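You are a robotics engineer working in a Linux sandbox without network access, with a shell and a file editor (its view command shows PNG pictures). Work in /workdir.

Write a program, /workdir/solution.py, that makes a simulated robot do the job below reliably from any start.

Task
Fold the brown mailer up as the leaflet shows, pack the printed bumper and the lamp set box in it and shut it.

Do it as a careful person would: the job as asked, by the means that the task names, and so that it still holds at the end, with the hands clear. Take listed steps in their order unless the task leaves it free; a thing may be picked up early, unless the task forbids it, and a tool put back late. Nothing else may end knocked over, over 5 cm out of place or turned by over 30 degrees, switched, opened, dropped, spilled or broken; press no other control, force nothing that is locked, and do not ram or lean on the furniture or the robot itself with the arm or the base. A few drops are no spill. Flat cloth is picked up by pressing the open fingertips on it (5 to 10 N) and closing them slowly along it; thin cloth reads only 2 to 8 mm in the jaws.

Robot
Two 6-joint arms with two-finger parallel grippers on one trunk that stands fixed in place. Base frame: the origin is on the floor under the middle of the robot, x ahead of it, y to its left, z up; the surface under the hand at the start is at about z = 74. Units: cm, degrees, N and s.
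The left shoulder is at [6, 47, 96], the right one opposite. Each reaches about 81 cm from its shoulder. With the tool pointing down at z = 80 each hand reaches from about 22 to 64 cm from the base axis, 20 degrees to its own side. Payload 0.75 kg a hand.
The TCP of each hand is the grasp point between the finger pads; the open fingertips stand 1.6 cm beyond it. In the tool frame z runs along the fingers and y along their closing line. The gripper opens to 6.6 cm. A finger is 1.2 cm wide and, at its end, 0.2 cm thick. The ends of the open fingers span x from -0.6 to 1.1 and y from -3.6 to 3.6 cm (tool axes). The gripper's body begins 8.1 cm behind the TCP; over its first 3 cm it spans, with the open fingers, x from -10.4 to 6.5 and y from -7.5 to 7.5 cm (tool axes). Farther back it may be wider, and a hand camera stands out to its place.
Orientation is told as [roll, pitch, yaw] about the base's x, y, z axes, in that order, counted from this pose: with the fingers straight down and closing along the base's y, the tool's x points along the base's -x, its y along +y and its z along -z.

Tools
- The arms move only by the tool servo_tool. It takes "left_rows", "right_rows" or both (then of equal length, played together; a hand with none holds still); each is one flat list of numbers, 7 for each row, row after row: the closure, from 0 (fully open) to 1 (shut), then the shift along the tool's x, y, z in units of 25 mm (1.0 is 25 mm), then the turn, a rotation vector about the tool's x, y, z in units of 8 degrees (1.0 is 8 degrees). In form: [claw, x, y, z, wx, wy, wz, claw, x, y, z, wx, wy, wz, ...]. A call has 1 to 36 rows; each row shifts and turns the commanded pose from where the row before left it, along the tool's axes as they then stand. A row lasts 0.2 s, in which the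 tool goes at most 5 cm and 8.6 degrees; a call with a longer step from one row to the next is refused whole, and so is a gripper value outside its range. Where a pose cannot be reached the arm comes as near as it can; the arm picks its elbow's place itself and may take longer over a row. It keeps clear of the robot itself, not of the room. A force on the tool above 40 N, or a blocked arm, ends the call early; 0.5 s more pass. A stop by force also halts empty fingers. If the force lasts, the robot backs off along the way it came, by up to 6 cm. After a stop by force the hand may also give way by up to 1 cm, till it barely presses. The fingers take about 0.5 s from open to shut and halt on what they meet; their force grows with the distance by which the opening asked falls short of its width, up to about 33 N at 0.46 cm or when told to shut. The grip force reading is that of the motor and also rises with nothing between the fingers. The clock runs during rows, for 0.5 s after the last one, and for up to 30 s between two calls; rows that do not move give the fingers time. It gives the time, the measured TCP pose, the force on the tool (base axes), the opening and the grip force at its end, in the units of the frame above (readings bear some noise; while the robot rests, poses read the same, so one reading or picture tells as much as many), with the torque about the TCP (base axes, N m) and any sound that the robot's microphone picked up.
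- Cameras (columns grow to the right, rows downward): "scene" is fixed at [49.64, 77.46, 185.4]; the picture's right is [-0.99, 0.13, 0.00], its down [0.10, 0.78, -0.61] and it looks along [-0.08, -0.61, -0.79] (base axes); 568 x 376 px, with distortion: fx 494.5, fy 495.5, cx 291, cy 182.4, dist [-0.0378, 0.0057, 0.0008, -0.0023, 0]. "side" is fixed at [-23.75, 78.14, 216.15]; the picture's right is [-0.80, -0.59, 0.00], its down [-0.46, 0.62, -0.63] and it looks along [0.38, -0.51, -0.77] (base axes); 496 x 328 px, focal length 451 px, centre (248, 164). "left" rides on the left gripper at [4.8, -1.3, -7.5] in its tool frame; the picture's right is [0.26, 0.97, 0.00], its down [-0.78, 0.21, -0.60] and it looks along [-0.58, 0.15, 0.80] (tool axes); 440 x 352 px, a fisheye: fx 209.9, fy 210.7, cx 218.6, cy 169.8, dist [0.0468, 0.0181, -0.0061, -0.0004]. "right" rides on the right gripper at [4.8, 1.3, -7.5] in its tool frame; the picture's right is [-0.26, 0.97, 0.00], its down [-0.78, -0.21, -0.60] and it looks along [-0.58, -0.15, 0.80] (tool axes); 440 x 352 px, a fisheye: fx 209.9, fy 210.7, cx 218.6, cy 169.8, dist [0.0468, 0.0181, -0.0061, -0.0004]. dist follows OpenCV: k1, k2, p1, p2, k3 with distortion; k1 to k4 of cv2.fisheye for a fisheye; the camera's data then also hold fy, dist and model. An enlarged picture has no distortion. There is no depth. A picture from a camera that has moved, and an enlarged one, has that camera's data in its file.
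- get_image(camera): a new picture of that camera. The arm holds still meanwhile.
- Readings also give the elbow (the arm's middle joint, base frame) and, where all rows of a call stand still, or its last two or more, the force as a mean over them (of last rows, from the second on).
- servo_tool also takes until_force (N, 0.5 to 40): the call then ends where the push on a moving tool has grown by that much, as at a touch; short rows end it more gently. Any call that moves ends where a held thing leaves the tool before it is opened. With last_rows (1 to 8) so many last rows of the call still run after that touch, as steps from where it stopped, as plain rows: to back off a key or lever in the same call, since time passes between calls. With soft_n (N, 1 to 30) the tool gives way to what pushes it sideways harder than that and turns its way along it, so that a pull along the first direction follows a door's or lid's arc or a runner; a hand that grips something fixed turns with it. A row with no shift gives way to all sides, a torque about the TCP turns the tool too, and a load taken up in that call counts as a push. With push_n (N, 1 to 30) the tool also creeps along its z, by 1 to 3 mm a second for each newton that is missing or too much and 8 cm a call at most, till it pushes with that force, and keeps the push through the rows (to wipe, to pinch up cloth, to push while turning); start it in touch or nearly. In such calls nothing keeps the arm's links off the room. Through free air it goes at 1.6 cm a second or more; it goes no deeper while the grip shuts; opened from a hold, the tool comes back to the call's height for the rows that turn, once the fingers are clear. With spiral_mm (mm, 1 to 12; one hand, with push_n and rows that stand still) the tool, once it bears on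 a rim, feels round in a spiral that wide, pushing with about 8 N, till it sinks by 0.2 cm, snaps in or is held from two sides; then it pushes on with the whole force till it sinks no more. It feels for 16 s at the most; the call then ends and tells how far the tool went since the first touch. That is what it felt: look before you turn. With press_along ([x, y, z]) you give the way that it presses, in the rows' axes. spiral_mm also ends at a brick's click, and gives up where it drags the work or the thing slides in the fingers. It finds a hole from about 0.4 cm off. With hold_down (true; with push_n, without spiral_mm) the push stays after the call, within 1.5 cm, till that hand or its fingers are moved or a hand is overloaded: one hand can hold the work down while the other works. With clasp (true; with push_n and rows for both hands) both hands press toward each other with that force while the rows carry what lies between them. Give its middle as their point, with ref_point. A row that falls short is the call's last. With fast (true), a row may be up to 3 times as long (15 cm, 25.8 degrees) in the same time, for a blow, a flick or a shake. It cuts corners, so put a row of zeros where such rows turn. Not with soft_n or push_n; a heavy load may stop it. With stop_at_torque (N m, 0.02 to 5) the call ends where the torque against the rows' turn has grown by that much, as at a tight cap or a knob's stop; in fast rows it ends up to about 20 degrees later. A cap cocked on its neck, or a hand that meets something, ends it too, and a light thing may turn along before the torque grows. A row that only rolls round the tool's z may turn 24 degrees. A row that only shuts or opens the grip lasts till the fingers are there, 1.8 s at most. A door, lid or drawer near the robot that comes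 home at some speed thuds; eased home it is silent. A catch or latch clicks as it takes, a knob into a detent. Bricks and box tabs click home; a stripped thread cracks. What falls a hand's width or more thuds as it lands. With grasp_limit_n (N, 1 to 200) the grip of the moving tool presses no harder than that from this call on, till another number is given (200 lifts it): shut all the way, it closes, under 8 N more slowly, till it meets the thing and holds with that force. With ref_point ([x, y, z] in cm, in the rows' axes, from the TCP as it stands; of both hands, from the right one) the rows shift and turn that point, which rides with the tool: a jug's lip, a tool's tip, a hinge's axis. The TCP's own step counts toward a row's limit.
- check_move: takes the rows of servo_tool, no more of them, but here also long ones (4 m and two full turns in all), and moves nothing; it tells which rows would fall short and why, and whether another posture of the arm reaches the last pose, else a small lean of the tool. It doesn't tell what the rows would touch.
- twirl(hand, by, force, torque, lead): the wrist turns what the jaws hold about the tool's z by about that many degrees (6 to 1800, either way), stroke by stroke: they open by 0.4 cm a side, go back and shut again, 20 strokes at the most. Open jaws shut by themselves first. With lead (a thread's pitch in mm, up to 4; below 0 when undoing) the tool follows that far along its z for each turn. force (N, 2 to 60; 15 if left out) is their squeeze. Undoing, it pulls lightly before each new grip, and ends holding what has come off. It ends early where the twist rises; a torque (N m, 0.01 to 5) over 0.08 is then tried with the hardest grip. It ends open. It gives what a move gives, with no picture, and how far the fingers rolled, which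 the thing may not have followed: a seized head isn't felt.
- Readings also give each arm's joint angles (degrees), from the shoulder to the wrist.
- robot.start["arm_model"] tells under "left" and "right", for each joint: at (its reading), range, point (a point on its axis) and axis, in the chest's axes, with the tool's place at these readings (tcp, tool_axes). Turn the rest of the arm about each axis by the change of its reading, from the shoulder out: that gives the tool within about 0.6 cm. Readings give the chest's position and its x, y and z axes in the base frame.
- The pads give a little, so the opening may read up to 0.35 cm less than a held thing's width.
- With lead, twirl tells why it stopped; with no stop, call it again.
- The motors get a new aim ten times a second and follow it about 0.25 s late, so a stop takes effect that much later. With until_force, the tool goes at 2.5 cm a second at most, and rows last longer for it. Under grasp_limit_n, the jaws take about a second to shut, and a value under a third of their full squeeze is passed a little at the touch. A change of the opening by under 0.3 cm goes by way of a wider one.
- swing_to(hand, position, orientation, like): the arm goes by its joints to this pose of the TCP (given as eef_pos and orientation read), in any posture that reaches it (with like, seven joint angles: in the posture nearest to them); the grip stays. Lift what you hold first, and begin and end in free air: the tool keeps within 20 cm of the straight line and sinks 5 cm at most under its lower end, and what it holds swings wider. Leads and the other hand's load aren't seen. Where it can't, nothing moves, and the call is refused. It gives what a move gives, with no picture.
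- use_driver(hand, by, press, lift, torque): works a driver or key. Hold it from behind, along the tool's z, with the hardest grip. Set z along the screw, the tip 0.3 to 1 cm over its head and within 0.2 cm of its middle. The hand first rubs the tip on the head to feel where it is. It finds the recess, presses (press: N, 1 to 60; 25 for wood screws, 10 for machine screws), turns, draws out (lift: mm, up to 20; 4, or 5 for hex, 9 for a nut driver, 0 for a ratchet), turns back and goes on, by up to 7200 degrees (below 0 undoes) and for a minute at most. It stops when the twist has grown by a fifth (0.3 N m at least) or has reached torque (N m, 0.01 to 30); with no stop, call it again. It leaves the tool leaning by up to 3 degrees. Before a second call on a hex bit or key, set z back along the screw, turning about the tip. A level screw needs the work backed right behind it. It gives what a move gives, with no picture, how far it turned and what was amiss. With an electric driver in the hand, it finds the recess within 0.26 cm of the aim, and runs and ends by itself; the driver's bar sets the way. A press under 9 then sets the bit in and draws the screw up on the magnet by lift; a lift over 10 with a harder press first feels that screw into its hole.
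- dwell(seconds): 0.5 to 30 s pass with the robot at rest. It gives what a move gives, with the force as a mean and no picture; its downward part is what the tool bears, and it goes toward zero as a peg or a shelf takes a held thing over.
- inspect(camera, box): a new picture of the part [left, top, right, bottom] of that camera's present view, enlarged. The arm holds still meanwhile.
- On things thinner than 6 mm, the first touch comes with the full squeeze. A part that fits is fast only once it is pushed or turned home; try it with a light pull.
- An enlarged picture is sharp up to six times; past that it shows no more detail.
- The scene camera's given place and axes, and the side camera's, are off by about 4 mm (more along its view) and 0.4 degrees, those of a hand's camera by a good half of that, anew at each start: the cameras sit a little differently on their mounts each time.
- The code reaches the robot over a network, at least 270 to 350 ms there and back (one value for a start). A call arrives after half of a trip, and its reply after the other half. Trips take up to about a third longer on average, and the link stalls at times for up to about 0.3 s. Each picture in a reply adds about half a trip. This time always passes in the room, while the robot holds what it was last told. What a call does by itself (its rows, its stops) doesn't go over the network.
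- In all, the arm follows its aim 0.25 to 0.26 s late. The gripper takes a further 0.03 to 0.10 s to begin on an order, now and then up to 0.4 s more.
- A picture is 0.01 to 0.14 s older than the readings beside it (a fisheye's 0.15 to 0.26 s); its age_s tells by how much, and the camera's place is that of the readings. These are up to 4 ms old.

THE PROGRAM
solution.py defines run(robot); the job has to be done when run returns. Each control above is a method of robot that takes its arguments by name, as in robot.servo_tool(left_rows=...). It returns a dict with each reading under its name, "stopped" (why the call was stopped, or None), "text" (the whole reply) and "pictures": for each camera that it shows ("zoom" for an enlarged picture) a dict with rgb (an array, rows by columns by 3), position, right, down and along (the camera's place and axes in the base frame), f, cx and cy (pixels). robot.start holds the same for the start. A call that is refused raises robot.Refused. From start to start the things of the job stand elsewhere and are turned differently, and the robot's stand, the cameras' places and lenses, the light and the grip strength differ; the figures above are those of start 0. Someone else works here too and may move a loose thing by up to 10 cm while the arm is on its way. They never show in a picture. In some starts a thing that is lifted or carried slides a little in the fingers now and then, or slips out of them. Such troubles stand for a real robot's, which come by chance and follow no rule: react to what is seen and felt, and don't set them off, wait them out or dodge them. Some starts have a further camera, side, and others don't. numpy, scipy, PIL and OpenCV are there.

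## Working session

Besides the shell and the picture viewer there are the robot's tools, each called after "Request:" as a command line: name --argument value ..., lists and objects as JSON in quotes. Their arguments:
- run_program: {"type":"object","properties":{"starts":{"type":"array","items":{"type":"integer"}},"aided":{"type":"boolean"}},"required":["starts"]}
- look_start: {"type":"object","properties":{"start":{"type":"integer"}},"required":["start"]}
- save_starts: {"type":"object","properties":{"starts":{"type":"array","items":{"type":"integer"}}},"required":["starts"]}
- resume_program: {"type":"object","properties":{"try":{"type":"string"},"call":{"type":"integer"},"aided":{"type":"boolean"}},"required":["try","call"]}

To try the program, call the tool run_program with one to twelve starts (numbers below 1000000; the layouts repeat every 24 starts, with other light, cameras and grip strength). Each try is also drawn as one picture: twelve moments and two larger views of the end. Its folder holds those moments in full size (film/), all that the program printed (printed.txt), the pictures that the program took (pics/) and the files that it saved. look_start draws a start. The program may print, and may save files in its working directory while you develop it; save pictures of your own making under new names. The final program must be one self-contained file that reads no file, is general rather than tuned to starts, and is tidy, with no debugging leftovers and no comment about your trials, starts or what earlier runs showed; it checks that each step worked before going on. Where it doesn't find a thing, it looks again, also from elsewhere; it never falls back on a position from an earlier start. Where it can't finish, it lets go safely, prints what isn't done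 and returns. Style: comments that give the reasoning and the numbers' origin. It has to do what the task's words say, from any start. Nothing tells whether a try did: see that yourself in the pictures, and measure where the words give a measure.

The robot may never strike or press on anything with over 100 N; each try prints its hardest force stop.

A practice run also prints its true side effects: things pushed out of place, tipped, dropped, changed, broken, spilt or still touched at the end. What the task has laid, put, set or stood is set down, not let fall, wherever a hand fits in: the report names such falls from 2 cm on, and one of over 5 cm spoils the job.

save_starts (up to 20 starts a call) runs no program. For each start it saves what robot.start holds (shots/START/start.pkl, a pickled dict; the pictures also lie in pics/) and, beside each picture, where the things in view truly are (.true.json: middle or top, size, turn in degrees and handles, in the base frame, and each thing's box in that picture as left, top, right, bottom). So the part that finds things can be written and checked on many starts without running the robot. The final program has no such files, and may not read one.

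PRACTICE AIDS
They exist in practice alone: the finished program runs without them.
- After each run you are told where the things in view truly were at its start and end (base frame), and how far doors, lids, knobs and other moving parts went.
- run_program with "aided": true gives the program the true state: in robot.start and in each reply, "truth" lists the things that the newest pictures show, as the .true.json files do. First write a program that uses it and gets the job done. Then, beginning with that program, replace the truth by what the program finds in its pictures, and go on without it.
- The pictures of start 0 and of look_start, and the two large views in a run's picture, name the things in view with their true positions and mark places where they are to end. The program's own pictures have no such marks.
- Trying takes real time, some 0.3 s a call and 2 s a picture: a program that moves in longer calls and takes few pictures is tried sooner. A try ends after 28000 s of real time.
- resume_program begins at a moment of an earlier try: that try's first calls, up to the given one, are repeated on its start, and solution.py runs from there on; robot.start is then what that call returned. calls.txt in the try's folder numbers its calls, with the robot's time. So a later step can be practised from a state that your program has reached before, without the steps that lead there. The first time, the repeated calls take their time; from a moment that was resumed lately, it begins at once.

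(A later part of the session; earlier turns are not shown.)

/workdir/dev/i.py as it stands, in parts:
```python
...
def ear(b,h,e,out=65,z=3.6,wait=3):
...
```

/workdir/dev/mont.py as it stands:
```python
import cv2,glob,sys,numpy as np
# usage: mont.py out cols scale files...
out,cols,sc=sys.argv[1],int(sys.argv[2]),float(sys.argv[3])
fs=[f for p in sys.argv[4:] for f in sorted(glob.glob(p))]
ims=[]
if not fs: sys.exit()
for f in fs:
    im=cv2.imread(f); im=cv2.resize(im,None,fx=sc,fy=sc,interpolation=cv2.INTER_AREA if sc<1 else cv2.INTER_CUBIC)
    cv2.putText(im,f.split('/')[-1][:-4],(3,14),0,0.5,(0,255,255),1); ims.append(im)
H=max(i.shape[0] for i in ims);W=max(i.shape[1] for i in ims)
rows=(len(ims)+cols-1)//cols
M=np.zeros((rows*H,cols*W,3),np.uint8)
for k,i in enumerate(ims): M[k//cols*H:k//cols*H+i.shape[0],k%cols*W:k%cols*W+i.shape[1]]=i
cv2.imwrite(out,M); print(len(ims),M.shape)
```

```bash
cd /workdir; ls -la --time-style=full-iso runs/050_start6/{log.txt,solution.py} | cut -c30-; echo == 6; tail -n +75 runs/050_start6/log.txt | cut -c1-170; for s in 31; do echo == $s; cut -c1-150 runs/050_start$s/log.txt | head -100; done
```

```text
2 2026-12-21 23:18:17.771400112 +0000 runs/050_start6/log.txt
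8 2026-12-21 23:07:48.296809434 +0000 runs/050_start6/solution.py
== 6
81 sweep |l 5.2,6.6,3.2 e0.5,0.3,-0.5 F-8,8,8 w1.26 |box 0.2,0.3 0 B94 Lbe162 !! lbig~Lw 0.4@3/4
82 clamp |l 5.4,6.5,3.2 e0.5,0.3,-0.4 F-9,6,8 w0.55 |box 0.2,0.3 1 Lbe172 !! lbig~Lw 0.4@0/3
84 free |l 3.9,16.0,6.9 e0.2,0.0,-0.2 F10,-4,-10 w2.96 |box 0.2,0.4 1 B80 Lbe100 !! lbig~Lw 0.5@0/10
   STATE B80 F88 Lbe100 Lfe100 Rbe-1 Rfe-1 Rw1 (array([37.9,  2.9, 74.2]), 0.0, 0)
87 ungrab |r -6.6,-18.2,11.2 e-0.6,-0.2,-1.8 F9,11,-5 w3.99 |box 0.3,0.5 1
88  |l -5.1,4.4,8.5 e0.4,-0.1,-0.5 F-8,9,4 w4.49 |box 0.3,0.5 1 F82
89 astride |l -5.4,4.6,2.6 e0.1,0.1,-0.6 F2,-2,5 w4.49 |box 0.3,0.5 1
90 grab |l -4.7,4.7,2.7 e0.5,0.2,-0.5 F-9,9,4 w0.20 |box 0.1,0.5 -2 B76 F89 Lfe92
91 held |l -4.4,4.3,2.6 e0.8,-0.2,-0.6 F-10,12,19 w0.20 |box 0.4,0.1 -1
94 break |r -5.9,-11.4,3.6 e0.0,-0.1,-0.2 F-10,-7,8 w4.36 |box 0.1,-0.1 0 Rfe21
95 sweep |r -4.6,-8.6,3.5 e-0.1,-0.1,-0.3 F-6,-10,8 w4.64 |box 0.2,-0.1 0 Rfe111
96 sweep |r -4.2,-6.4,3.5 e0.5,-0.1,-0.1 F-4,-9,8 w1.50 |box 0.1,-0.3 -1 Rfe172
97 clamp |r -4.1,-6.4,3.5 e0.9,-0.2,-0.1 F10,2,0 w0.57 |box -0.1,-0.4 -2
99 free |r -3.7,-15.9,7.2 e-0.0,0.1,0.1 F9,6,-11 w3.06 |box -0.1,-0.5 -2 Rfe101
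   STATE B75 F90 Lbe100 Lfe92 Rbe-1 Rfe101 Rw1 (array([38. ,  2.1, 74.2]), -4.0, 0)
102 break |r 6.0,-11.5,3.7 e0.1,-0.2,-0.1 F13,4,-12 w4.33 |box -0.1,-0.5 -2 t1 B93 Rbe50
103 sweep |r 4.5,-8.5,3.8 e0.1,-0.0,-0.0 F-7,-7,7 w4.68 |box 0.0,-0.5 -2 B88 Rbe103
104 sweep |r 5.5,-6.9,3.6 e0.8,-0.7,-0.0 F-6,-12,7 w1.40 |box 0.0,-0.5 -2 B93 Rbe157 !! rrail~Rw 0.8@3/4; rbig~Rw 0.4@3/4
105 clamp |r 5.7,-6.8,3.6 e0.7,-0.6,0.0 F-7,-11,10 w0.55 |box -0.1,-0.5 -2 Rbe172 !! rbig~Rw 0.5@0/3
107 free |r 3.5,-16.0,7.1 e-0.2,0.0,-0.0 F10,5,-12 w2.97 |box 0.0,-0.5 -2 B80 Rbe100 !! rbig~Rw 0.5@0/10
   STATE B80 F90 Lbe100 Lfe92 Rbe100 Rfe101 Rw1 (array([38.1,  2.1, 74.2]), -4.0, 0)
MARK 108
110 touch |r -2.8,-18.8,0.6 e0.0,0.0,0.4 F1,2,22 w6.60 |box 0.0,-0.5 -2
111 seek |r -2.5,-18.2,0.5 e0.3,-1.3,-0.1 F-13,-27,15 w6.60 |box 0.1,-0.5 -2
112 seek |r -2.3,-18.1,0.7 e0.5,-1.7,-0.2 F-7,-26,1 w6.60 |box 0.1,-0.4 -1
   edge 21.409313979105427 z0 0.1
113 lift |r -2.3,-15.8,5.3 e0.5,-0.6,0.4 F-0,-8,-4 w6.60 |box 0.2,-0.4 -1 Ri42 Rt13
114 pinch |r -2.1,-15.1,5.8 e0.7,1.1,2.4 F7,11,14 w0.01 |box 0.2,-0.4 -1 Ri100 Rt-1
115 raise |r -2.9,-15.2,6.5 e-0.1,-0.2,-0.0 F-9,-12,1 w0.01 |box 0.2,-0.4 -1 Ri53 Rt1
116 raise |r -2.8,-12.6,8.7 e0.0,-0.2,-0.1 F-9,-14,2 w0.01 |box 0.2,-0.4 -1
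117 raise |r -2.8,-9.1,9.5 e-0.0,-0.2,-0.1 F-10,-18,-0 w0.01 |box 0.2,-0.5 -1
   TEXT 118 3.91 times; it has an f, cx and cy of its own
119 open |r -1.1,-6.4,9.5 e-0.1,-0.3,-0.4 F12,18,-4 w2.97 |box 0.2,-0.5 -1
120 roll |r -0.9,-4.6,8.6 e0.1,-0.0,-0.2 F-11,-15,1 w2.97 |box 0.2,-0.5 -1
121 roll |r -1.4,-4.0,5.8 e-0.4,-0.2,-0.4 F0,-1,5 w2.97 |box 0.2,-0.5 -1 !! HH 2.0 cam/rail@3/4
122 swap |r -1.0,-9.0,6.6 e-0.0,-0.2,-0.4 F11,16,-5 w6.60 |box 0.2,-0.5 -1
123 roll |r -1.0,-8.4,5.4 e-0.0,-0.1,-0.2 F-10,-15,2 w6.01 |box 0.2,-0.5 -1
124 roll |r -0.9,-8.1,4.2 e0.1,0.0,-0.1 F-10,-15,4 w4.90 |box 0.2,-0.5 -1
125 roll |r -1.0,-8.5,3.0 e-0.0,-0.3,-0.2 F2,4,5 w3.72 |box 0.2,-0.5 -1
126 roll |r -1.0,-9.1,2.0 e-0.0,-0.3,-0.4 F3,4,5 w2.44 |box 0.2,-0.5 -1
128 clamp |r -1.1,-9.2,2.0 e-0.1,-0.0,-0.3 F-8,-12,0 w0.20 |box 0.2,-0.5 -1 Rfe91
130 free |r -3.0,-20.1,14.0 e-0.0,-0.1,-0.0 F11,11,-2 w3.00 |box 0.2,-0.5 -1
   STATE B79 F89 Lbe100 Lfe92 Rbe100 Rfe91 Ri53 Rt1 Rw1 (array([38.3,  2.1, 74.2]), -3.0, 0)
   TEXT 131 3.18 times; it has an f, cx and cy of its own
== 31
   TEXT 1 left joints allow a turn about the tool's z of: [230.0, -110.0]
   TEXT 1 right joints allow a turn about the tool's z of: [150.0, -200.0]
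1 dpress |l -0.1,11.5,-0.0 e-0.1,0.0,0.2 F-1,1,15 w0.00 |r -0.2,-11.6,0.0 e-0.2,-0.1,0.2 F-8,-5,13 w0.00 |box 0.0,0.0 0
2 dragged |l -0.4,11.1,-0.0 e-0.4,-0.4,0.2 F-12,11,9 w0.00 |r 0.4,-11.4,0.1 e0.4,0.1,0.3 F14,12,-3 w0.00 |box 0.3,-0.3 4
3 dragged |l -0.2,11.1,-0.0 e-0.2,-0.4,0.2 F-13,9,8 w0.00 |r 0.5,-11.4,0.1 e0.5,0.1,0.3 F13,13,-4 w0.00 |box 0.4,-0.4 5
7 held |r -3.9,-4.5,0.0 e0.1,0.5,-0.3 F-6,-9,22 w0.00 |box 0.2,0.3 0
8 touch |l -7.6,11.1,0.3 e-0.1,-0.0,0.1 F0,-1,12 w6.61 |box 0.0,0.1 0
9 touch |l -7.6,11.1,0.3 e-0.1,-0.0,0.5 F-2,3,20 w6.61 |box 0.1,0.1 0
10 seek |l -7.4,10.0,0.2 e0.1,0.8,-0.1 F-10,24,12 w6.61 |box 0.1,0.1 0
11 seek |l -7.4,10.0,0.2 e0.1,1.2,-0.3 F-11,28,13 w6.62 |box 0.1,0.1 0
   edge 13.250930529300426 z0 -0.16
12 lift |l -7.4,7.7,4.4 e0.1,0.3,0.5 F-3,9,-2 w6.61 |box 0.1,0.1 0 Lfe60
13 under |l -7.5,6.1,4.9 e-0.0,-1.6,2.4 F-4,-3,32 w4.33 |box 0.1,0.1 0 Lfe94
14 up |l -7.5,7.9,2.3 e-0.0,0.0,-0.1 F6,-12,-8 w3.05 |box 0.1,0.1 0 Lfe70
15 pinch |l -7.5,8.6,2.3 e-0.1,-0.4,0.1 F6,-17,-4 w0.22 |box 0.1,0.2 0 Lfe79
16 unhold |r -4.3,-5.1,5.1 e-0.3,-0.1,-1.9 F-2,-3,-9 w0.00 |box 0.6,0.7 2
18 held |r 0.3,-17.0,-0.1 e0.3,0.5,-0.4 F-12,-10,22 w0.00 |box 0.7,1.0 3
19 first |l -4.4,9.2,2.8 e-0.0,0.3,-0.3 F-18,16,5 w0.22 |box 0.1,-0.0 0 t1 F61 Lfe82
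20 loose |l -6.2,8.5,2.7 e-0.2,0.3,-0.5 F-9,12,1 w1.22 |box 0.1,0.1 0 F26 Lfe85
21 again |l -6.1,8.5,3.4 e0.0,-0.4,0.3 F6,-17,-6 w0.25 |box 0.2,0.1 0 t1 F24 Lfe79
22 over |l -5.3,10.9,2.4 e-0.2,0.1,-0.0 F9,-3,-10 w0.24 |box 0.9,0.1 -2 t2 F89 Lfe-4 Rbe2 Ro2
23 over |l -4.3,10.6,2.5 e-0.0,0.3,-0.2 F-12,12,5 w0.27 |box 0.9,0.1 -2 t1 F139 Lfe-44 Rfe-3 Ro-0
24 held |box 0.9,0.1 -2 t1 Rfe-6
25 back |l -4.9,11.0,2.3 e0.0,0.2,-0.2 F-10,13,8 w0.20 |box 0.9,0.1 -2 t2 F85 Lfe8 Rfe-1 Ro2
26 free |l -4.6,15.1,8.0 e-0.1,-0.2,0.2 F8,-8,-10 w2.50 |box 0.9,0.1 -2 F82 Lfe6 Ro-0
27 unhold |r 0.0,-17.5,7.4 e0.0,-0.0,-1.6 F-2,0,-10 w0.00 |box 0.8,-0.0 -2
   STATE F82 Lfe6 Rbe1 Rfe-1 Rw1 (array([37.7,  2.4, 74.2]), 1.0, 0)
31 held |r 4.2,-4.4,-0.1 e0.2,0.6,-0.4 F-15,-16,22 w0.00 |box 1.1,0.3 -2
32 touch |l 7.0,11.4,0.3 e-0.5,0.2,0.1 F-10,7,17 w6.58 |box 0.0,0.1 0
33 touch |l 7.1,11.4,0.2 e-0.4,0.2,0.4 F-8,6,23 w6.58 |box 0.0,0.1 0
34 seek |l 7.8,10.1,0.2 e0.3,0.9,-0.0 F-16,20,12 w6.58 |box 0.1,0.1 0
35 seek |l 8.0,10.0,0.2 e0.5,1.2,-0.2 F-18,24,12 w6.58 |box 0.2,0.2 -1
   edge 13.292834234280166 z0 -0.21
36 lift |l 7.3,7.6,3.3 e-0.2,0.2,-0.6 F-5,5,-5 w6.58 |box 0.2,0.2 -1 Lbe10
37 under |l 7.4,7.8,2.1 e-0.1,0.1,-0.4 F3,-3,6 w4.48 |box 0.2,0.2 -1
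38 up |l 7.4,8.1,1.9 e-0.1,0.1,-0.5 F-19,14,4 w2.99 |box 0.2,0.2 -1
39 pinch |l 7.3,9.2,1.5 e-0.1,0.2,-0.7 F22,-16,-6 w0.01 |box 0.2,0.2 -1
   TEXT 40 taken
42 unhold |r 4.0,-5.1,4.5 e0.0,-0.1,-2.5 F-3,-2,-8 w0.00 |box 0.1,-0.0 -1
44 held |r 4.4,-4.5,-0.1 e0.4,0.5,-0.4 F-16,-17,21 w0.00 |box 0.5,0.6 -1
45 touch |l 7.4,11.1,0.3 e-0.1,0.0,0.1 F2,-2,16 w6.59 |box 0.0,0.0 0
46 touch |l 7.4,11.1,0.3 e-0.1,0.0,0.5 F-3,2,20 w6.59 |box 0.1,0.0 0
47 seek |l 7.9,10.2,0.2 e0.4,1.0,-0.1 F-18,19,14 w6.59 |box 0.1,0.1 -1
48 seek |l 7.9,9.8,0.2 e0.4,1.1,-0.3 F-16,20,8 w6.59 |box 0.1,0.1 -1
49 seek |l 7.9,9.8,0.2 e0.4,1.4,-0.4 F-20,24,12 w6.59 |box 0.1,0.1 -1
   edge 13.092765366483546 z0 -0.16
50 lift |l 7.5,7.4,3.4 e0.0,0.3,-0.5 F-6,7,-5 w6.59 |box 0.2,0.1 -1 Lbe63
51 under |l 7.5,7.7,2.1 e0.0,0.2,-0.4 F3,-3,6 w4.52 |box 0.2,0.2 -1 Lbe66
52 up |l 7.4,8.0,1.8 e-0.0,0.2,-0.7 F-21,15,2 w3.04 |box 0.2,0.2 -1 Lbe76
53 pinch |l 7.6,9.1,1.7 e0.1,0.3,-0.6 F24,-16,-0 w0.20 |box 0.3,0.2 -1 Lbe79
54 unhold |r 3.8,-5.0,4.5 e-0.2,0.0,-2.5 F-3,-4,-7 w0.00 |box 0.3,0.0 -1
56 held |r 0.3,-17.0,-0.1 e0.3,0.5,-0.4 F-16,-14,20 w0.00 |box 0.5,0.2 0
57 first |l 4.1,8.6,3.1 e-0.4,-0.6,-0.1 F3,-8,5 w0.31 |box -0.5,0.4 2 B37 Lbe71 !! lcam~Lfe 0.3@12/14
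58 loose |l 6.0,8.8,2.7 e-0.0,0.2,-0.5 F-12,12,3 w1.23 |box -0.3,0.5 2 B9 Lbe80 !! lcam~Lfe 0.5@0/8
59 again |l 6.5,9.8,2.9 e0.4,0.6,-0.1 F4,0,-3 w0.26 |box 0.0,0.5 1 t2 Lbe71 Ro2
60 over |l 5.4,10.9,2.1 e0.1,0.3,-0.4 F-12,8,8 w0.22 |box 1.1,0.5 -2 t2 B87 Lbe1
61 over |l 5.0,10.4,2.6 e0.5,0.7,-0.3 F16,-3,-8 w0.21 |box 0.5,0.5 0 t1 Lbe-52 Rbe-4 !! lrail~Lw 0.3@12/15; lbig~Lw 0.7@8/15
62 held |box 0.4,0.5 0 t1 Rbe-6
63 back |l 5.1,10.9,1.7 e-0.2,0.3,-0.8 F13,1,-13 w0.22 |box 1.1,0.4 -2 B83 Lbe8 Rbe-1 Ri2 Ro-3 !! lrail~lid 0.1@0/18; lwrist~Lw 0.7@0/18; lrail~Lw 0.6
64 free |l 5.2,16.2,6.2 e-0.1,-0.1,-0.3 F12,-4,-10 w2.51 |box 1.1,0.4 -2 Lbe2 Ro-0
65 unhold |r 0.0,-17.4,7.0 e0.0,0.1,-2.0 F-3,-1,-10 w0.00 |box 1.0,0.2 -2 Ri0
   STATE B83 F82 Lbe2 Lfe6 Rbe-1 Rfe-1 Rw1 (array([40. ,  3.8, 74.2]), -2.0, 0)
68 astride |r -5.4,-4.3,3.2 e0.1,0.2,0.0 F3,4,6 w4.50 |box 1.0,0.2 -2 B79
69 grab |r -5.1,-4.4,3.2 e0.1,0.1,-0.0 F-12,-12,3 w0.20 |box 0.6,0.3 0 B77 F91
70 held |r -4.8,-4.0,3.1 e0.4,0.5,-0.1 F-11,-14,19 w0.23 |box 0.9,0.7 -1
73 break |l -6.0,11.4,3.6 e-0.1,0.1,-0.2 F-8,5,8 w4.37 |box 0.2,0.2 0 F93 Lfe44
74 sweep |l -4.3,8.6,3.7 e0.1,0.1,-0.1 F-10,7,9 w4.65 |box 0.2,0.2 0 Lfe84
75 sweep |l -3.3,7.9,3.5 e1.4,1.7,-0.2 F8,24,4 w1.43 |box 1.4,-0.8 -7 Lfe87
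76 clamp |l -3.6,7.7,3.3 e1.4,1.5,-0.3 F10,17,-2 w0.20 |box 1.7,-1.0 -7 Lfe97
78 free |l -3.8,16.1,7.3 e-0.1,0.1,0.1 F10,-3,-11 w3.03 |box 1.6,-0.7 -6 Lfe54
   STATE B75 F92 Lbe2 Lfe54 Rbe-1 Rfe-1 Rw1 (array([41.5,  3.6, 74.2]), -7.0, 0)
81 break |l 6.2,11.2,3.6 e0.3,-0.1,-0.2 F13,-3,-12 w4.42 |box 1.5,-0.6 -5 F91
82 sweep |l 4.8,8.5,3.7 e0.4,0.0,-0.1 F10,-2,-10 w4.74 |box 1.5,-0.5 -5 Lbe10
83 sweep |l 5.2,6.4,3.5 e0.5,0.2,-0.2 F-11,5,8 w1.54 |box 1.5,-0.5 -5 B92 Lbe8
84 clamp |l 5.5,6.4,3.4 e0.5,0.2,-0.2 F-12,7,9 w0.29 |box 1.5,-0.4 -5 B94 Lbe13
86 free |l 3.8,15.9,7.1 e0.1,-0.1,-0.0 F12,-3,-11 w2.96 |box 1.3,-0.2 -3 B79 Lbe6
   STATE B79 F91 Lbe6 Lfe54 Rbe-1 Rfe-1 Rw1 (array([41.2,  4.1, 74.2]), -4.0, 0)
89 ungrab |r -6.2,-18.3,11.1 e-0.2,-0.3,-1.9 F10,13,-5 w3.94 |box 1.6,0.6 -2
90  |l -5.1,4.6,8.8 e0.4,0.1,-0.2 F-9,10,3 w4.48 |box 1.6,0.6 -2 F82
91 astride |l -5.1,4.5,2.9 e0.4,0.0,-0.3 F3,-3,5 w4.48 |box 1.6,0.6 -2
92 grab |l -4.7,4.6,3.0 e0.5,0.1,-0.2 F-11,8,4 w0.18 |box 1.0,1.0 2 B77 F91
93 held |l -4.4,4.3,2.9 e0.8,-0.2,-0.3 F-13,13,18 w0.19 |box 1.4,0.7 3
96 break |r -6.2,-11.3,3.6 e-0.3,-0.1,-0.2 F-12,-8,9 w4.43 |box 0.2,-0.1 0 Rfe42
97 sweep |r -4.6,-8.5,3.7 e-0.1,-0.0,-0.1 F-11,-9,8 w4.65 |box 0.2,-0.1 0 Rfe16
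98 sweep |r -4.8,-6.5,3.5 e-0.1,-0.3,-0.2 F-1,-4,5 w1.50 |box 1.0,0.5 6 Rfe12
99 clamp |r -4.9,-6.4,3.4 e0.1,-0.2,-0.2 F11,5,-1 w0.42 |box 1.1,0.5 6 F92 Rfe-2
101 free |r -3.9,-16.0,7.1 e-0.2,0.0,-0.0 F12,7,-12 w3.05 |box 1.1,0.5 6 Rfe6
   STATE B76 F92 Lbe6 Lfe54 Rbe-1 Rfe6 Rw1 (array([42.4,  5.5, 74.2]), 8.0, 0)
104 break |r 6.0,-11.3,3.4 e0.1,-0.0,-0.4 F16,6,-12 w4.46 |box 1.1,0.4 6 Rbe1
105 sweep |r 4.7,-8.6,3.5 e0.2,-0.1,-0.3 F-10,-6,3 w4.77 |box 1.1,0.4 5
106 sweep |r 5.0,-6.4,3.5 e0.3,-0.1,-0.2 F-14,-10,8 w1.52 |box 1.1,0.4 5 B90 F91
107 clamp |r 5.2,-6.4,3.4 e0.2,-0.2,-0.2 F-18,-12,11 w0.30 |box 1.1,0.4 5 B93 Rbe9
109 free |r 3.8,-15.9,7.0 e0.1,0.1,-0.2 F13,6,-11 w3.00 |box 1.1,0.3 5 B79 Rbe2
   STATE B79 F91 Lbe6 Lfe54 Rbe2 Rfe6 Rw1 (array([42.4,  5.3, 74.2]), 7.0, 0)
MARK 110
112 touch |r -2.5,-18.9,0.4 e0.3,-0.0,0.2 F-1,-1,9 w6.61 |box 1.1,0.3 5
113 touch |r -2.4,-18.9,0.4 e0.4,-0.0,0.6 F-5,-3,14 w6.60 |box 1.1,0.2 5
114 seek |r -2.5,-17.2,0.3 e0.3,-0.3,-0.0 F-13,-14,4 w6.60 |box 1.1,0.2 5
115 seek |r -2.4,-17.2,0.3 e0.4,-0.7,-0.1 F-16,-18,8 w6.60 |box 1.1,0.2 5
   edge 20.442283241326056 z0 -0.08
```

```bash
cd /workdir && for s in 37 22; do echo == $s; grep -n -A60 'astride' runs/050_start$s/log.txt | cut -d- -f2- | cut -c1-130 | head -42; grep -E 'STOP|TEXT.*force' runs/050_start$s/log.txt | cut -c1-140;  grep -E ' (lift|under|pinch) |edge' runs/050_start$s/log.txt | cut -c1-110; done; ls runs/050*/z*.png; ls runs/050_start31/pics
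```

```text
== 37
5.5,-4.5,2.7 e0.0,0.0,-0.5 F2,2,5 w4.51 |box -0.5,-0.1 3 t1
53 grab |r -5.2,-4.4,2.8 e-0.0,0.1,-0.4 F-7,-11,4 w0.17 |box -0.2,-0.6 -3 t1 B76 F90
54 held |r -5.0,-3.9,2.4 e0.2,0.6,-0.8 F-7,-15,19 w0.17 |box 0.0,0.0 -3 Ro0
57 break |l -5.7,11.5,3.6 e0.1,0.2,-0.2 F-10,4,8 w4.40 |box 0.1,0.1 0 Lfe27
58 sweep |l -4.1,8.6,3.4 e0.3,0.1,-0.4 F-10,6,9 w4.67 |box 0.1,0.1 -1 Lfe100
59 sweep |l -4.4,6.6,3.4 e0.3,0.3,-0.3 F12,-1,-13 w1.43 |box 0.2,0.1 -1 Lfe168
60 clamp |l -4.4,6.6,3.4 e0.5,0.4,-0.2 F16,-2,-9 w0.49 |box 0.1,0.2 0 Lfe172
62 free |l -3.6,16.1,7.1 e0.1,0.1,-0.1 F2,-2,-9 w2.99 |box 0.0,0.3 0 Lfe100
   STATE B74 F91 Lbe-12 Lfe100 Li1 Lt1 Rbe-1 Rfe-1 Ri2 Rw1 (array([37.1,  3.7, 74.1]), -10.0, 0)
65 break |l 6.0,11.5,3.7 e0.2,0.2,-0.1 F15,0,-10 w4.36 |box 0.0,0.3 0 B82 Lbe48
66 sweep |l 4.5,8.7,3.6 e0.1,0.2,-0.2 F14,-1,-11 w4.65 |box 0.0,0.3 0 Lbe98
67 sweep |l 4.9,6.7,3.4 e0.2,0.5,-0.3 F-12,6,8 w1.49 |box 0.0,0.3 0 B93 Lbe155
68 clamp |l 5.2,6.5,3.4 e0.2,0.3,-0.2 F-15,8,11 w0.46 |box 0.1,0.3 0 B98 Lbe172 !! lbig~Lw 0.4@0/3
70 free |l 3.5,15.9,7.1 e-0.2,-0.1,0.0 F13,-1,-12 w3.00 |box 0.1,0.3 0 B78 Lbe100 !! lbig~Lw 0.5@0/10
   STATE B78 F91 Lbe100 Lfe100 Li1 Lt1 Lw1 Rbe-1 Rfe-1 Ri2 Rw1 (array([37.2,  3.7, 74.2]), -10.0, 0)
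73 ungrab |r -6.4,-18.2,12.9 e-0.4,-0.2,-0.1 F4,12,-3 w4.05 |box 0.3,0.2 -2 t1 Ro-3
74  |l -5.7,4.4,9.3 e-0.2,-0.1,0.3 F-11,8,3 w4.46 |box 0.3,0.2 -2 t1 F80
5.7,4.5,3.2 e-0.2,-0.0,-0.0 F2,-4,5 w4.46 |box 0.3,0.2 -2 t1
76 grab |l -5.1,4.7,3.0 e0.1,0.2,-0.2 F-12,6,4 w0.19 |box -0.1,0.2 -4 t1 B75 F87
77 held |l -4.7,4.4,2.9 e0.5,-0.1,-0.3 F-12,9,17 w0.20 |box 0.2,-0.1 -3
   STOP 78 None ["right hand out of reach, approached as far as the arm can: row 34 (row 34: the arm would meet the robot's body; 
   TEXT 78 right hand out of reach, approached as far as the arm can: row 34 (row 34: the arm would meet the robot's body; short b
78  |r -8.5,-17.2,6.3 e0.0,0.0,0.0 F3,4,6 w0.00 |box 0.0,-0.1 0 Ro-0 !! IK r d38.3 [47, 7, 113, 6, 20, -171] [52, 29, 146, 147, 61
   STOP 79 None ["right hand out of reach, approached as far as the arm can: row 1 (row 1: the arm would meet the robot's body; sh
79  |r -8.6,-17.2,6.1 e0.0,0.0,0.0 F1,-1,8 w0.00 |box 0.0,-0.1 0 !! IK r d29.0 [49, 29, 134, 147, 55, -170] [53, 37, 143, 151, 57,
   STOP 80 None ["right hand out of reach, approached as far as the arm can: row 1 (row 1: the arm would meet the robot's body; sh
80 break |r -8.6,-17.2,6.0 e0.0,0.0,0.0 F2,-0,7 w0.19 |box 0.1,-0.1 0 !! IK r d30.3 [48, 28, 131, 145, 55, -169] [51, 37, 144, 149
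   STOP 81 None ["right hand out of reach, approached as far as the arm can: row 1 (row 1: the arm would meet the robot's body; sh
81 sweep |r -8.6,-17.2,6.0 e0.0,0.0,0.0 F1,2,3 w4.49 |box 0.1,-0.1 0 !! IK r d33.3 [48, 28, 125, 143, 51, -169] [48, 38, 144, 145,
   STOP 82 None ["right hand out of reach, approached as far as the arm can: row 1 (row 1: the arm would meet the robot's body; sh
82 sweep |r -8.6,-17.2,6.0 e0.0,0.0,0.0 F1,1,4 w4.49 |box 0.1,-0.1 0 !! IK r d35.1 [48, 28, 120, 142, 48, -169] [50, 40, 144, 145,
   STOP 83 None ["right hand out of reach, approached as far as the arm can: row 1 (row 1: the arm would meet the robot's body; sh
83 clamp |r -8.8,-17.3,6.0 e0.0,0.0,0.0 F-3,1,5 w1.38 |box 0.1,-0.1 0 !! IK r d35.1 [48, 27, 121, 145, 48, -169] [51, 40, 144, 146
   STOP 85 None ["right hand out of reach, approached as far as the arm can: row 1 (row 1: the arm would meet the robot's body; sh
85 free |r -8.7,-17.2,6.0 e0.0,0.0,0.0 F-1,-3,4 w0.19 |box 0.1,-0.1 0 !! IK r d35.1 [39, 28, 120, 134, 48, -168] [50, 40, 143, 145
   STATE B75 F87 Lbe100 Lfe100 Lt1 Lw1 Rbe-1 Rfe-1 Ri2 Rw1 (array([37.3,  3.2, 74.2]), -13.0, 0)
   STOP 86 None ["right hand out of reach, approached as far as the arm can: row 1 (row 1: the arm would meet the robot's body; sh
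86  |r -8.6,-17.3,6.0 e0.0,0.0,0.0 F-2,-3,5 w2.39 |box 0.1,-0.2 0 !! IK r d34.0 [23, 28, 123, 117, 53, -169] [41, 35, 142, 138, 55
   STOP 87 None ["right hand out of reach, approached as far as the arm can: row 1 (row 1: the arm would meet the robot's body; sh
87  |r -8.7,-17.3,6.0 e0.0,0.0,0.0 F-4,-4,4 w0.00 |box 0.1,-0.2 0 !! IK r d38.0 [30, 28, 114, 123, 49, -169] [45, 42, 143, 142, 55
   STOP 88 None ["right hand out of reach, approached as far as the arm can: row 1 (row 1: the arm would meet the robot's body; sh
88 break |r -8.7,-17.3,6.0 e0.0,0.0,0.0 F-4,-3,4 w0.00 |box 0.1,-0.2 0 !! IK r d37.2 [32, 27, 116, 126, 50, -169] [46, 41, 144, 14
   STOP 41 None ["left hand out of reach, approached as far as the arm can: row 10 (row 10: the arm can't take that pose from this posture; 
   STOP 42 None ["left hand out of reach, approached as far as the arm can: row 1 (row 1: the arm can't take that pose from this posture; sh
   STOP 43 None ["left hand out of reach, approached as far as the arm can: row 1 (row 1: the arm can't take that pose from this posture; sh
   STOP 78 None ["right hand out of reach, approached as far as the arm can: row 34 (row 34: the arm would meet the robot's body; short by 0
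   STOP 79 None ["right hand out of reach, approached as far as the arm can: row 1 (row 1: the arm would meet the robot's body; short by 1.9
   STOP 80 None ["right hand out of reach, approached as far as the arm can: row 1 (row 1: the arm would meet the robot's body; short by 1.2
   STOP 81 None ["right hand out of reach, approached as far as the arm can: row 1 (row 1: the arm would meet the robot's body; short by 1.2
   STOP 82 None ["right hand out of reach, approached as far as the arm can: row 1 (row 1: the arm would meet the robot's body; short by 1.1
   STOP 83 None ["right hand out of reach, approached as far as the arm can: row 1 (row 1: the arm would meet the robot's body; short by 1.1
   STOP 85 None ["right hand out of reach, approached as far as the arm can: row 1 (row 1: the arm would meet the robot's body; short by 1.7
   STOP 86 None ["right hand out of reach, approached as far as the arm can: row 1 (row 1: the arm would meet the robot's body; short by 3.5
   STOP 87 None ["right hand out of reach, approached as far as the arm can: row 1 (row 1: the arm would meet the robot's body; short by 2.0
   STOP 88 None ["right hand out of reach, approached as far as the arm can: row 1 (row 1: the arm would meet the robot's body; short by 1.4
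   STOP 89 None ["right hand out of reach, approached as far as the arm can: row 1 (row 1: the arm would meet the robot's body; short by 1.3
   STOP 90 None ["right hand out of reach, approached as far as the arm can: row 1 (row 1: the arm would meet the robot's body; short by 1.2
   STOP 91 None ["right hand out of reach, approached as far as the arm can: row 1 (row 1: the arm would meet the robot's body; short by 1.0
   STOP 93 None ["right hand out of reach, approached as far as the arm can: row 1 (row 1: the arm would meet the robot's body; short by 1.8
   STOP 98 stopped in row 1 (right hand): the force on the tool passed its limit at 40 N (the readings are from after the stop); the command
   STOP 106 stopped in row 3 (right hand): the force on the tool passed its limit at 40 N (the readings are from after the stop); the comman
   edge 13.515691930552329 z0 0.01
11 lift |l -7.1,8.2,4.5 e0.4,0.5,0.4 F-3,10,-0 w6.63 |box 0.1,0.1 0 Lfe58
12 under |l -7.3,8.2,2.3 e0.2,0.3,-0.2 F2,-3,6 w4.49 |box 0.1,0.1 0 Lfe66
14 pinch |l -7.1,9.4,2.1 e0.4,0.1,-0.1 F7,-14,-4 w0.22 |box 0.2,0.1 0 Lfe81
   edge 13.489960072205317 z0 0.01
34 lift |l 8.2,8.6,4.0 e0.7,1.0,-0.0 F-4,10,-2 w6.61 |box 0.2,0.1 -1 Lbe49
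35 under |l 7.7,8.2,2.1 e0.2,0.3,-0.4 F5,-1,6 w4.53 |box 0.3,0.1 -2 Lbe63
37 pinch |l 7.7,8.9,1.9 e0.3,-0.3,-0.3 F24,-18,0 w0.19 |box 0.4,0.2 -2 Lbe81
   edge None z0 0.09
   edge 21.072119520830597 z0 0.14
102 lift |r -2.6,-14.8,5.1 e0.2,-0.1,0.0 F0,-4,-7 w6.58 |box 0.7,0.2 -1 Ri44 Ro2 Rt17
103 pinch |r -2.8,-15.9,3.6 e0.0,0.1,0.2 F3,11,0 w0.23 |box 0.7,0.2 -1 Ri75 Ro-0 Rt7
== 22
5.7,-4.6,3.2 e-0.2,-0.1,-0.0 F4,3,5 w4.51 |box -0.6,0.1 2
52 grab |r -5.2,-4.6,3.1 e-0.0,-0.1,-0.1 F-13,-11,4 w0.19 |box -0.9,0.4 5 B74 F86
53 held |r -4.8,-4.1,3.1 e0.4,0.4,-0.1 F-12,-13,20 w0.19 |box -0.5,0.7 5
   STOP 54 None ["left hand out of reach, approached as far as the arm can: row 22 (row 22: the arm would meet the robot's body; s
   TEXT 54 left hand out of reach, approached as far as the arm can: row 22 (row 22: the arm would meet the robot's body; short by
54  |l -8.2,17.3,6.4 e0.0,0.0,0.0 F3,-5,6 w0.00 |box 0.0,0.1 0 !! IK l d36.0 [34, 3, 118, 8, 27, -173] [44, 29, 150, 130, 64, 48];
   STOP 55 None ["left hand out of reach, approached as far as the arm can: row 1 (row 1: the arm would meet the robot's body; sho
55  |l -8.2,17.3,6.3 e0.0,0.0,0.0 F3,-4,7 w0.00 |box 0.1,0.1 0 !! IK l d26.3 [36, 28, 140, 131, 61, -172] [43, 36, 147, 139, 62, -
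   STOP 56 None ["left hand out of reach, approached as far as the arm can: row 1 (row 1: the arm would meet the robot's body; sho
56 break |l -8.3,17.4,6.2 e0.0,0.0,0.0 F-2,-1,9 w0.16 |box 0.1,0.1 0 !! IK l d28.0 [34, 28, 136, 130, 60, -171] [41, 36, 148, 136,
   STOP 57 None ["left hand out of reach, approached as far as the arm can: row 1 (row 1: the arm would meet the robot's body; sho
57 sweep |l -8.3,17.4,6.2 e0.0,0.0,0.0 F0,-0,4 w4.50 |box 0.1,0.2 0 !! IK l d30.9 [34, 28, 130, 129, 56, -171] [40, 37, 148, 132, 
   STOP 58 None ["left hand out of reach, approached as far as the arm can: row 1 (row 1: the arm would meet the robot's body; sho
58 sweep |l -8.3,17.4,6.2 e0.0,0.0,0.0 F0,-0,2 w4.50 |box 0.1,0.2 0 !! IK l d32.5 [34, 27, 127, 129, 54, -171] [43, 38, 148, 134, 
   STOP 59 None ["left hand out of reach, approached as far as the arm can: row 1 (row 1: the arm would meet the robot's body; sho
59 clamp |l -8.3,17.4,6.2 e0.0,0.0,0.0 F1,0,3 w1.31 |box 0.1,0.2 0 !! IK l d32.4 [34, 27, 127, 129, 54, -171] [44, 38, 148, 134, 6
   STOP 61 None ["left hand out of reach, approached as far as the arm can: row 1 (row 1: the arm would meet the robot's body; sho
61 free |l -8.4,17.4,6.1 e0.0,0.0,0.0 F1,-1,2 w0.26 |box 0.1,0.2 0 !! IK l d32.5 [27, 27, 127, 119, 54, -171] [43, 38, 147, 134, 6
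   STATE B73 F87 Lbe-12 Lfe-2 Rfe-1 Rw1 (array([36.7,  1.1, 74.2]), 9.0, 0)
62  |l 8.5,17.2,5.3 e-0.2,0.2,-0.7 F-8,4,7 w0.00 |box 0.1,0.2 0 !! IK l d34.5 [15, 28, 122, 105, 57, -170] [28, 35, 145, 122, 59, 
63  |l 8.8,11.5,3.7 e0.1,0.2,0.1 F-8,7,7 w0.00 |box 0.2,0.2 -1 B71 Lbe-19
64 break |l 6.0,11.3,3.8 e0.1,0.0,-0.0 F9,-5,-12 w4.39 |box 0.4,0.1 -2 t1 B64
65 sweep |l 4.5,8.6,3.7 e0.1,0.1,-0.1 F-6,7,7 w4.74 |box 0.4,0.1 -2 t1
66 sweep |l 4.6,6.3,3.5 e-0.1,0.1,-0.2 F-7,8,7 w1.46 |box 0.4,0.1 -2 t1
67 clamp |l 5.0,6.3,3.4 e0.0,0.1,-0.2 F-8,7,7 w0.00 |box 0.4,0.1 -2 t1
69 free |l 3.7,16.0,7.5 e0.0,-0.0,0.3 F8,-6,-12 w2.96 |box 0.4,0.1 -2 t1
   STATE B64 F87 Lbe-18 Lfe-2 Rfe-1 Rw1 (array([37. ,  1.1, 74.2]), 7.0, 1)
72 ungrab |r -5.9,-18.2,12.6 e0.1,-0.2,-0.4 F13,9,-5 w3.98 |box -0.3,0.2 3 Lbe-17
73  |l -5.4,4.8,8.8 e0.1,0.3,-0.2 F-5,12,2 w4.46 |box -0.3,0.2 3 F80
5.5,4.7,3.0 e0.0,0.2,-0.2 F1,-3,5 w4.46 |box -0.3,0.2 3
75 grab |l -4.9,4.7,3.0 e0.3,0.2,-0.2 F-7,11,4 w0.19 |box -0.2,-0.2 -1 t1 F86 Lbe-12
76 held |l -4.6,4.1,2.7 e0.6,-0.4,-0.5 F-6,14,19 w0.19 |box 0.1,-0.8 -1 F88
79 break |r -6.0,-11.3,3.5 e-0.2,-0.0,-0.3 F-12,-6,9 w4.41 |box -0.0,-0.1 0 Rfe19
80 sweep |r -4.0,-9.5,3.3 e0.5,-1.0,-0.5 F-12,-20,12 w4.61 |box 1.0,0.6 6 B65 Rfe32
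   STOP 81 stopped in row 4 (right hand): the force on the tool passed its limit at 40 N (the readings are from after the stop); t
   TEXT 81 stops so far: 2, the hardest at 45 N
81 sweep |r -2.4,-9.2,3.2 e0.0,0.0,0.0 F0,1,-1 w1.46 |box 1.1,0.8 6 Rfe31
82 clamp |r -2.8,-9.0,3.1 e2.1,-2.8,-0.5 F16,-27,-11 w0.00 |box 0.7,0.5 0 Rfe37 !! TB 0.9 rcam
84 free |r -3.7,-15.9,7.2 e-0.0,0.1,0.1 F10,4,-10 w2.93 |box 0.8,0.6 2 t1 Rfe24
   STATE B66 F88 Lbe-12 Lfe-2 Rfe24 Rw1 (array([37.5,  0.8, 74.3]), 10.0, 1)
86  |r 8.8,-11.5,3.7 e0.1,-0.1,0.1 F-16,-6,8 w0.01 |box 0.9,0.7 3 t1 Rbe-4
87 break |r 6.0,-11.2,3.8 e0.1,0.1,-0.0 F15,3,-11 w4.42 |box 0.9,0.6 3 t1 Rbe-2
   STOP 11 stopped in row 2 (left hand): the force on the tool passed its limit at 45 N (the readings are from after the stop); the commande
   STOP 54 None ["left hand out of reach, approached as far as the arm can: row 22 (row 22: the arm would meet the robot's body; short by 0.
   STOP 55 None ["left hand out of reach, approached as far as the arm can: row 1 (row 1: the arm would meet the robot's body; short by 2.0 
   STOP 56 None ["left hand out of reach, approached as far as the arm can: row 1 (row 1: the arm would meet the robot's body; short by 1.1 
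   STOP 57 None ["left hand out of reach, approached as far as the arm can: row 1 (row 1: the arm would meet the robot's body; short by 1.3 
   STOP 58 None ["left hand out of reach, approached as far as the arm can: row 1 (row 1: the arm would meet the robot's body; short by 1.2 
   STOP 59 None ["left hand out of reach, approached as far as the arm can: row 1 (row 1: the arm would meet the robot's body; short by 1.2 
   STOP 61 None ["left hand out of reach, approached as far as the arm can: row 1 (row 1: the arm would meet the robot's body; short by 1.7 
   STOP 81 stopped in row 4 (right hand): the force on the tool passed its limit at 40 N (the readings are from after the stop); the command
   STOP 106 stopped in row 3 (right hand): the force on the tool passed its limit at 40 N (the readings are from after the stop); the comman
   edge 13.210045681853972 z0 0.12
10 lift |l -7.5,7.9,4.6 e-0.0,0.5,0.4 F-4,10,3 w6.60 |box 0.0,0.1 0 Lfe57
11 under |l -7.7,7.4,3.8 e0.0,0.0,0.0 F3,-3,-8 w4.51 |box 0.0,0.1 0 Lfe76
13 pinch |l -7.2,8.1,4.2 e0.3,-0.9,2.0 F3,-11,0 w0.46 |box 0.1,0.1 0 Lfe102
   edge 13.286430889336577 z0 0.11
33 lift |l 8.2,9.1,3.2 e0.7,1.6,-1.0 F-8,20,3 w6.62 |box 0.3,0.1 -1 Lbe36
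34 under |l 7.6,7.8,2.2 e0.1,0.1,-0.3 F1,-3,4 w4.46 |box 0.3,0.1 -1 Lbe66
36 pinch |l 7.3,8.7,1.7 e-0.2,-0.3,-0.5 F20,-21,-2 w0.24 |box 0.2,0.3 0 Lbe84
   edge 21.077060119409428 z0 0.13
98 lift |r -2.7,-15.1,5.2 e0.1,-0.2,0.2 F-2,-3,-9 w6.57 |box 0.8,0.4 1 t1 Rfe27 Ri-0
   edge 21.01392264699322 z0 0.13
102 lift |r -2.5,-15.2,5.3 e0.3,-0.5,0.3 F-2,-5,-8 w6.62 |box 0.9,0.7 2 Ri39 Rt18
103 pinch |r -2.4,-15.9,4.2 e0.4,-0.1,0.8 F13,11,-0 w0.19 |box 0.9,0.6 2 Ri75 Rt8
runs/050_start22/z107.png
runs/050_start22/z116.png
runs/050_start22/z118.png
runs/050_start22/z120.png
runs/050_start31/z040.png
runs/050_start31/z121.png
runs/050_start31/z130.png
runs/050_start31/z132.png
runs/050_start31/z134.png
runs/050_start37/z107.png
runs/050_start37/z116.png
runs/050_start37/z118.png
runs/050_start37/z120.png
runs/050_start6/z039.png
runs/050_start6/z118.png
runs/050_start6/z127.png
runs/050_start6/z129.png
runs/050_start6/z131.png
000_left.json
000_left.png
000_right.json
000_right.png
000_scene.json
000_scene.png
000_side.json
000_side.png
052_left.json
052_left.png
152_zoom.json
152_zoom.png
162_zoom.json
162_zoom.png
164_zoom.json
164_zoom.png
167_zoom.json
167_zoom.png
```

```bash
cd /workdir && python3 dev/mont.py /tmp/a.png 3 0.9 runs/050_start31/z040.png runs/050_start6/z039.png runs/050_start6/z131.png runs/050_start37/z107.png runs/050_start37/z116.png runs/050_start22/z107.png; cat runs/050_start31/pics/052_left.json; python3 -c "
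import json;d=json.load(open('shots/31/pics/000_left.true.json'));print(str(d)[:1500])"
```

```text
6 (678, 1533, 3)
{"position": [43.27, 12.14, 85.54], "right": [-0.2639, 0.9628, -0.0577], "down": [0.9045, 0.2678, 0.3319], "along": [0.3351, 0.0354, -0.9415], "f": 209.9, "cx": 218.6, "cy": 169.8, "fy": 210.7, "dist": [0.0468, 0.0181, -0.0061, -0.0004], "model": "fisheye", "age_s": 0.235}{'time_s': 0.0, 'things': [{'name': 'brown mailer', 'centre': [35.4, 0.2, 74.1], 'size': [17.6, 10.3, 0.3], 'yaw': -77.0, 'tilt': 0, 'foot_top_z': [74.0, 74.3], 'box': [115, 70, 207, 127]}, {'name': 'printed bumper', 'centre': [50.4, 33.4, 74.8], 'size': [11.6, 2.4, 1.7], 'yaw': 136.0, 'tilt': 0, 'foot_top_z': [74.0, 75.7], 'box': [263, 185, 287, 203]}, {'name': 'brown mailer inside', 'top': [35.8, 0.2, 74.3], 'size': [13.2, 7.6], 'yaw': -77.0}, {'name': 'lamp set box', 'centre': [35.5, -34.4, 74.9], 'size': [7.0, 4.2, 1.8], 'yaw': -30.0, 'tilt': 0, 'foot_top_z': [74.0, 75.8], 'box': [15, 57, 44, 100]}, {'name': 'brown mailer right front ear', 'centre': [30.1, -12.1, 74.1], 'handles': [[30.9, -13.7, 74.1]], 'moves': 'turns', 'axis': [-0.97, -0.22, 0.0], 'pivot': [29.4, -9.9, 74.1], 'now': -0.0, 'shut_open': [90.0, 0.0], 'box': [95, 47, 124, 78]}, {'name': 'brown mailer right outer wall', 'centre': [38.1, -11.3, 74.1], 'moves': 'turns', 'axis': [-0.97, -0.22, 0.0], 'pivot': [37.4, -8.4, 74.1], 'now': -0.0, 'shut_open': [90.0, 0.0], 'box': [90, 74, 127, 115]}, {'name': 'brown mailer right wall top', 'centre': [38.8, -14.4, 74.1], 'moves': 'turns', 'axis': [-0.97, -0.22, 0.0], 'pivot': [38.7, -14.1, 74.1], 'now': -0.0, 'shut_open': [90.0, 0.0], 'box': [89, 79, 105, 115]}, {'name': 'brown mailer right inner wall', 'centre': [39.5, -17.5, 74.1], 'handles': [[40.0, -19.5, 74.1]], 'moves': 'turns',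 'axis': [-0.97, -0.22, 0.0], 'pivot': [38.9, -14.8, 74.1], 'now': -0.0, 'shut_open': 
```

View /tmp/a.png

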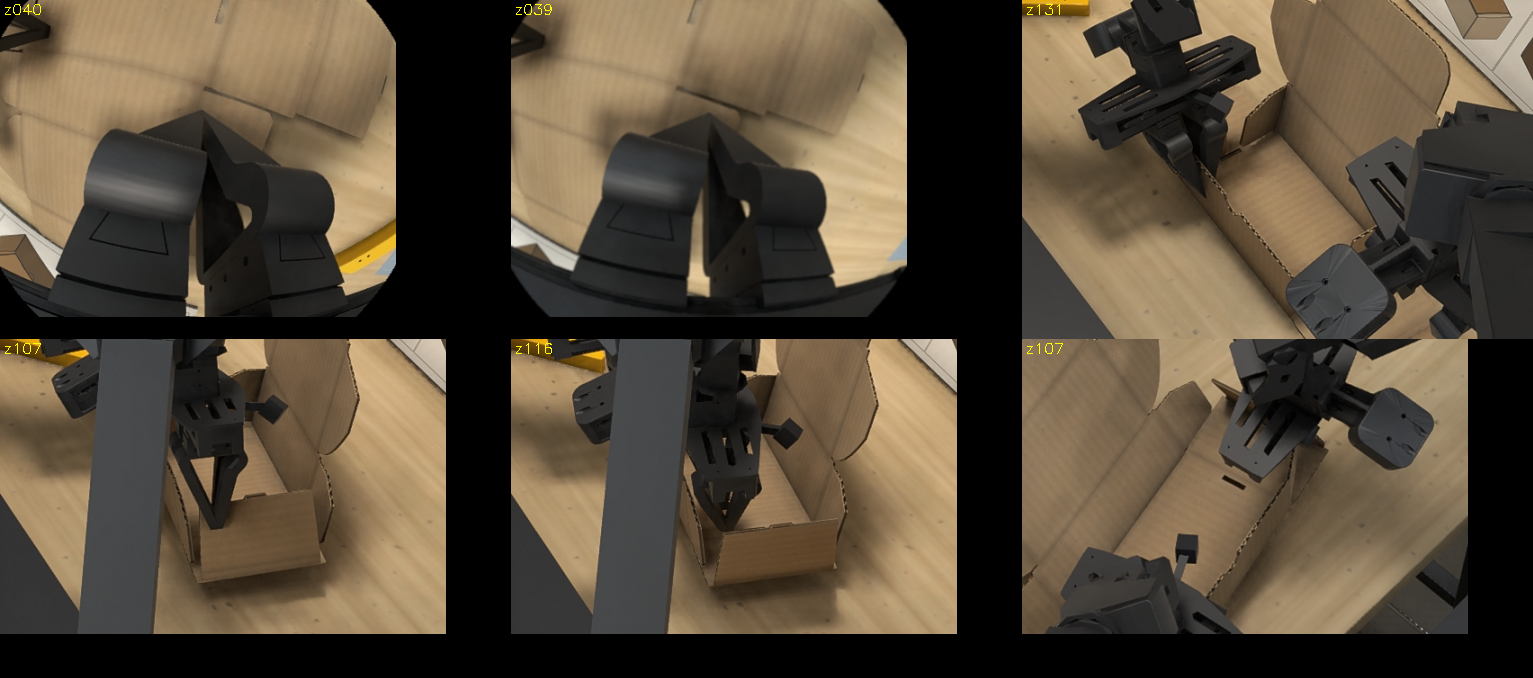

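```bash
cd /workdir
python3 - <<'EOF'
import pickle,numpy as np
for n in range(0,40):
    s=pickle.load(open(f'/workdir/shots/{n}/start.pkl','rb')); p=s['pictures']
    print(n,*[f"{k} {np.round(p[k]['position']).astype(int).tolist()} f{p[k]['f']:.0f} {p[k]['rgb'].shape[1]}" for k in('scene','side') if k in p], p['left']['rgb'].shape[:2],round(p['left']['f']))
EOF
```

```text
0 scene [50, 77, 185] f494 568 side [-24, 78, 216] f451 496 (352, 440) 210
1 scene [-45, -76, 216] f495 568 side [13, -56, 163] f404 496 (352, 440) 210
2 scene [62, 52, 160] f389 568 side [2, 38, 160] f395 496 (352, 440) 210
3 scene [35, 74, 147] f426 568 side [-85, -128, 211] f451 496 (352, 440) 210
4 scene [-19, -68, 185] f495 568 side [66, 48, 159] f309 496 (352, 440) 210
5 scene [12, -96, 157] f495 568 side [79, -33, 160] f323 496 (352, 440) 210
6 scene [-1, -43, 156] f410 568 side [11, 50, 165] f363 496 (352, 440) 210
7 scene [20, 73, 141] f495 568 side [54, -63, 153] f358 496 (352, 440) 210
8 scene [32, -74, 142] f461 568 side [36, 80, 136] f434 496 (352, 440) 210
9 scene [49, 63, 147] f353 568 side [-29, -119, 194] f451 496 (352, 440) 210
10 scene [-10, 64, 170] f419 568 side [-8, -26, 170] f297 496 (352, 440) 210
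11 scene [17, -63, 149] f436 568 side [27, 65, 149] f359 496 (352, 440) 210
12 scene [29, 59, 146] f428 568 side [19, -69, 144] f413 496 (352, 440) 210
13 scene [11, 74, 132] f495 568 side [60, -65, 132] f406 496 (352, 440) 210
14 scene [26, 45, 150] f417 568 side [81, 18, 159] f328 496 (352, 440) 210
15 scene [-15, 64, 177] f495 568 side [23, -50, 161] f325 496 (352, 440) 210
16 scene [8, -41, 158] f495 568 side [-21, -75, 218] f451 496 (352, 440) 210
17 scene [-44, 79, 202] f495 568 side [71, -81, 175] f451 496 (352, 440) 210
18 scene [-43, -87, 199] f495 568 side [-5, -45, 149] f390 496 (352, 440) 210
19 scene [34, -43, 162] f388 568 side [83, 52, 160] f399 496 (352, 440) 210
20 scene [24, 74, 135] f442 568 side [43, -143, 172] f451 496 (352, 440) 210
21 scene [-38, -84, 205] f495 568 side [30, 77, 154] f351 496 (352, 440) 210
22 scene [15, -71, 136] f475 568 side [-10, 42, 187] f451 496 (352, 440) 210
23 scene [-21, -129, 173] f495 568 side [4, -69, 136] f416 496 (352, 440) 210
24 scene [15, -70, 187] f495 568 side [-21, -160, 215] f451 496 (352, 440) 210
25 scene [23, 59, 144] f451 568 side [-56, -78, 206] f451 496 (352, 440) 210
26 scene [35, -76, 135] f420 568 side [51, 76, 136] f363 496 (352, 440) 210
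27 scene [17, 72, 146] f411 568 side [-20, -43, 193] f451 496 (352, 440) 210
28 scene [-7, 36, 166] f360 568 side [-20, -52, 194] f451 496 (352, 440) 210
29 scene [-19, -41, 140] f495 568 side [18, 78, 167] f451 496 (352, 440) 210
30 scene [27, 69, 154] f405 568 side [69, -47, 156] f332 496 (352, 440) 210
31 scene [22, 74, 140] f466 568 side [52, -69, 147] f359 496 (352, 440) 210
32 scene [21, -102, 162] f495 568 side [75, -51, 153] f375 496 (352, 440) 210
33 scene [7, -100, 171] f495 568 side [70, -71, 149] f399 496 (352, 440) 210
34 scene [57, 55, 151] f495 568 side [-4, 84, 166] f451 496 (352, 440) 210
35 scene [-33, 67, 223] f495 568 side [73, -90, 164] f451 496 (352, 440) 210
36 scene [25, 58, 146] f486 568 side [24, -66, 149] f357 496 (352, 440) 210
37 scene [40, 76, 136] f434 568 side [-24, -117, 175] f451 496 (352, 440) 210
38 scene [1, -104, 151] f495 568 side [76, 70, 170] f451 496 (352, 440) 210
39 scene [24, -66, 147] f414 568 side [3, -129, 183] f451 496 (352, 440) 210
```

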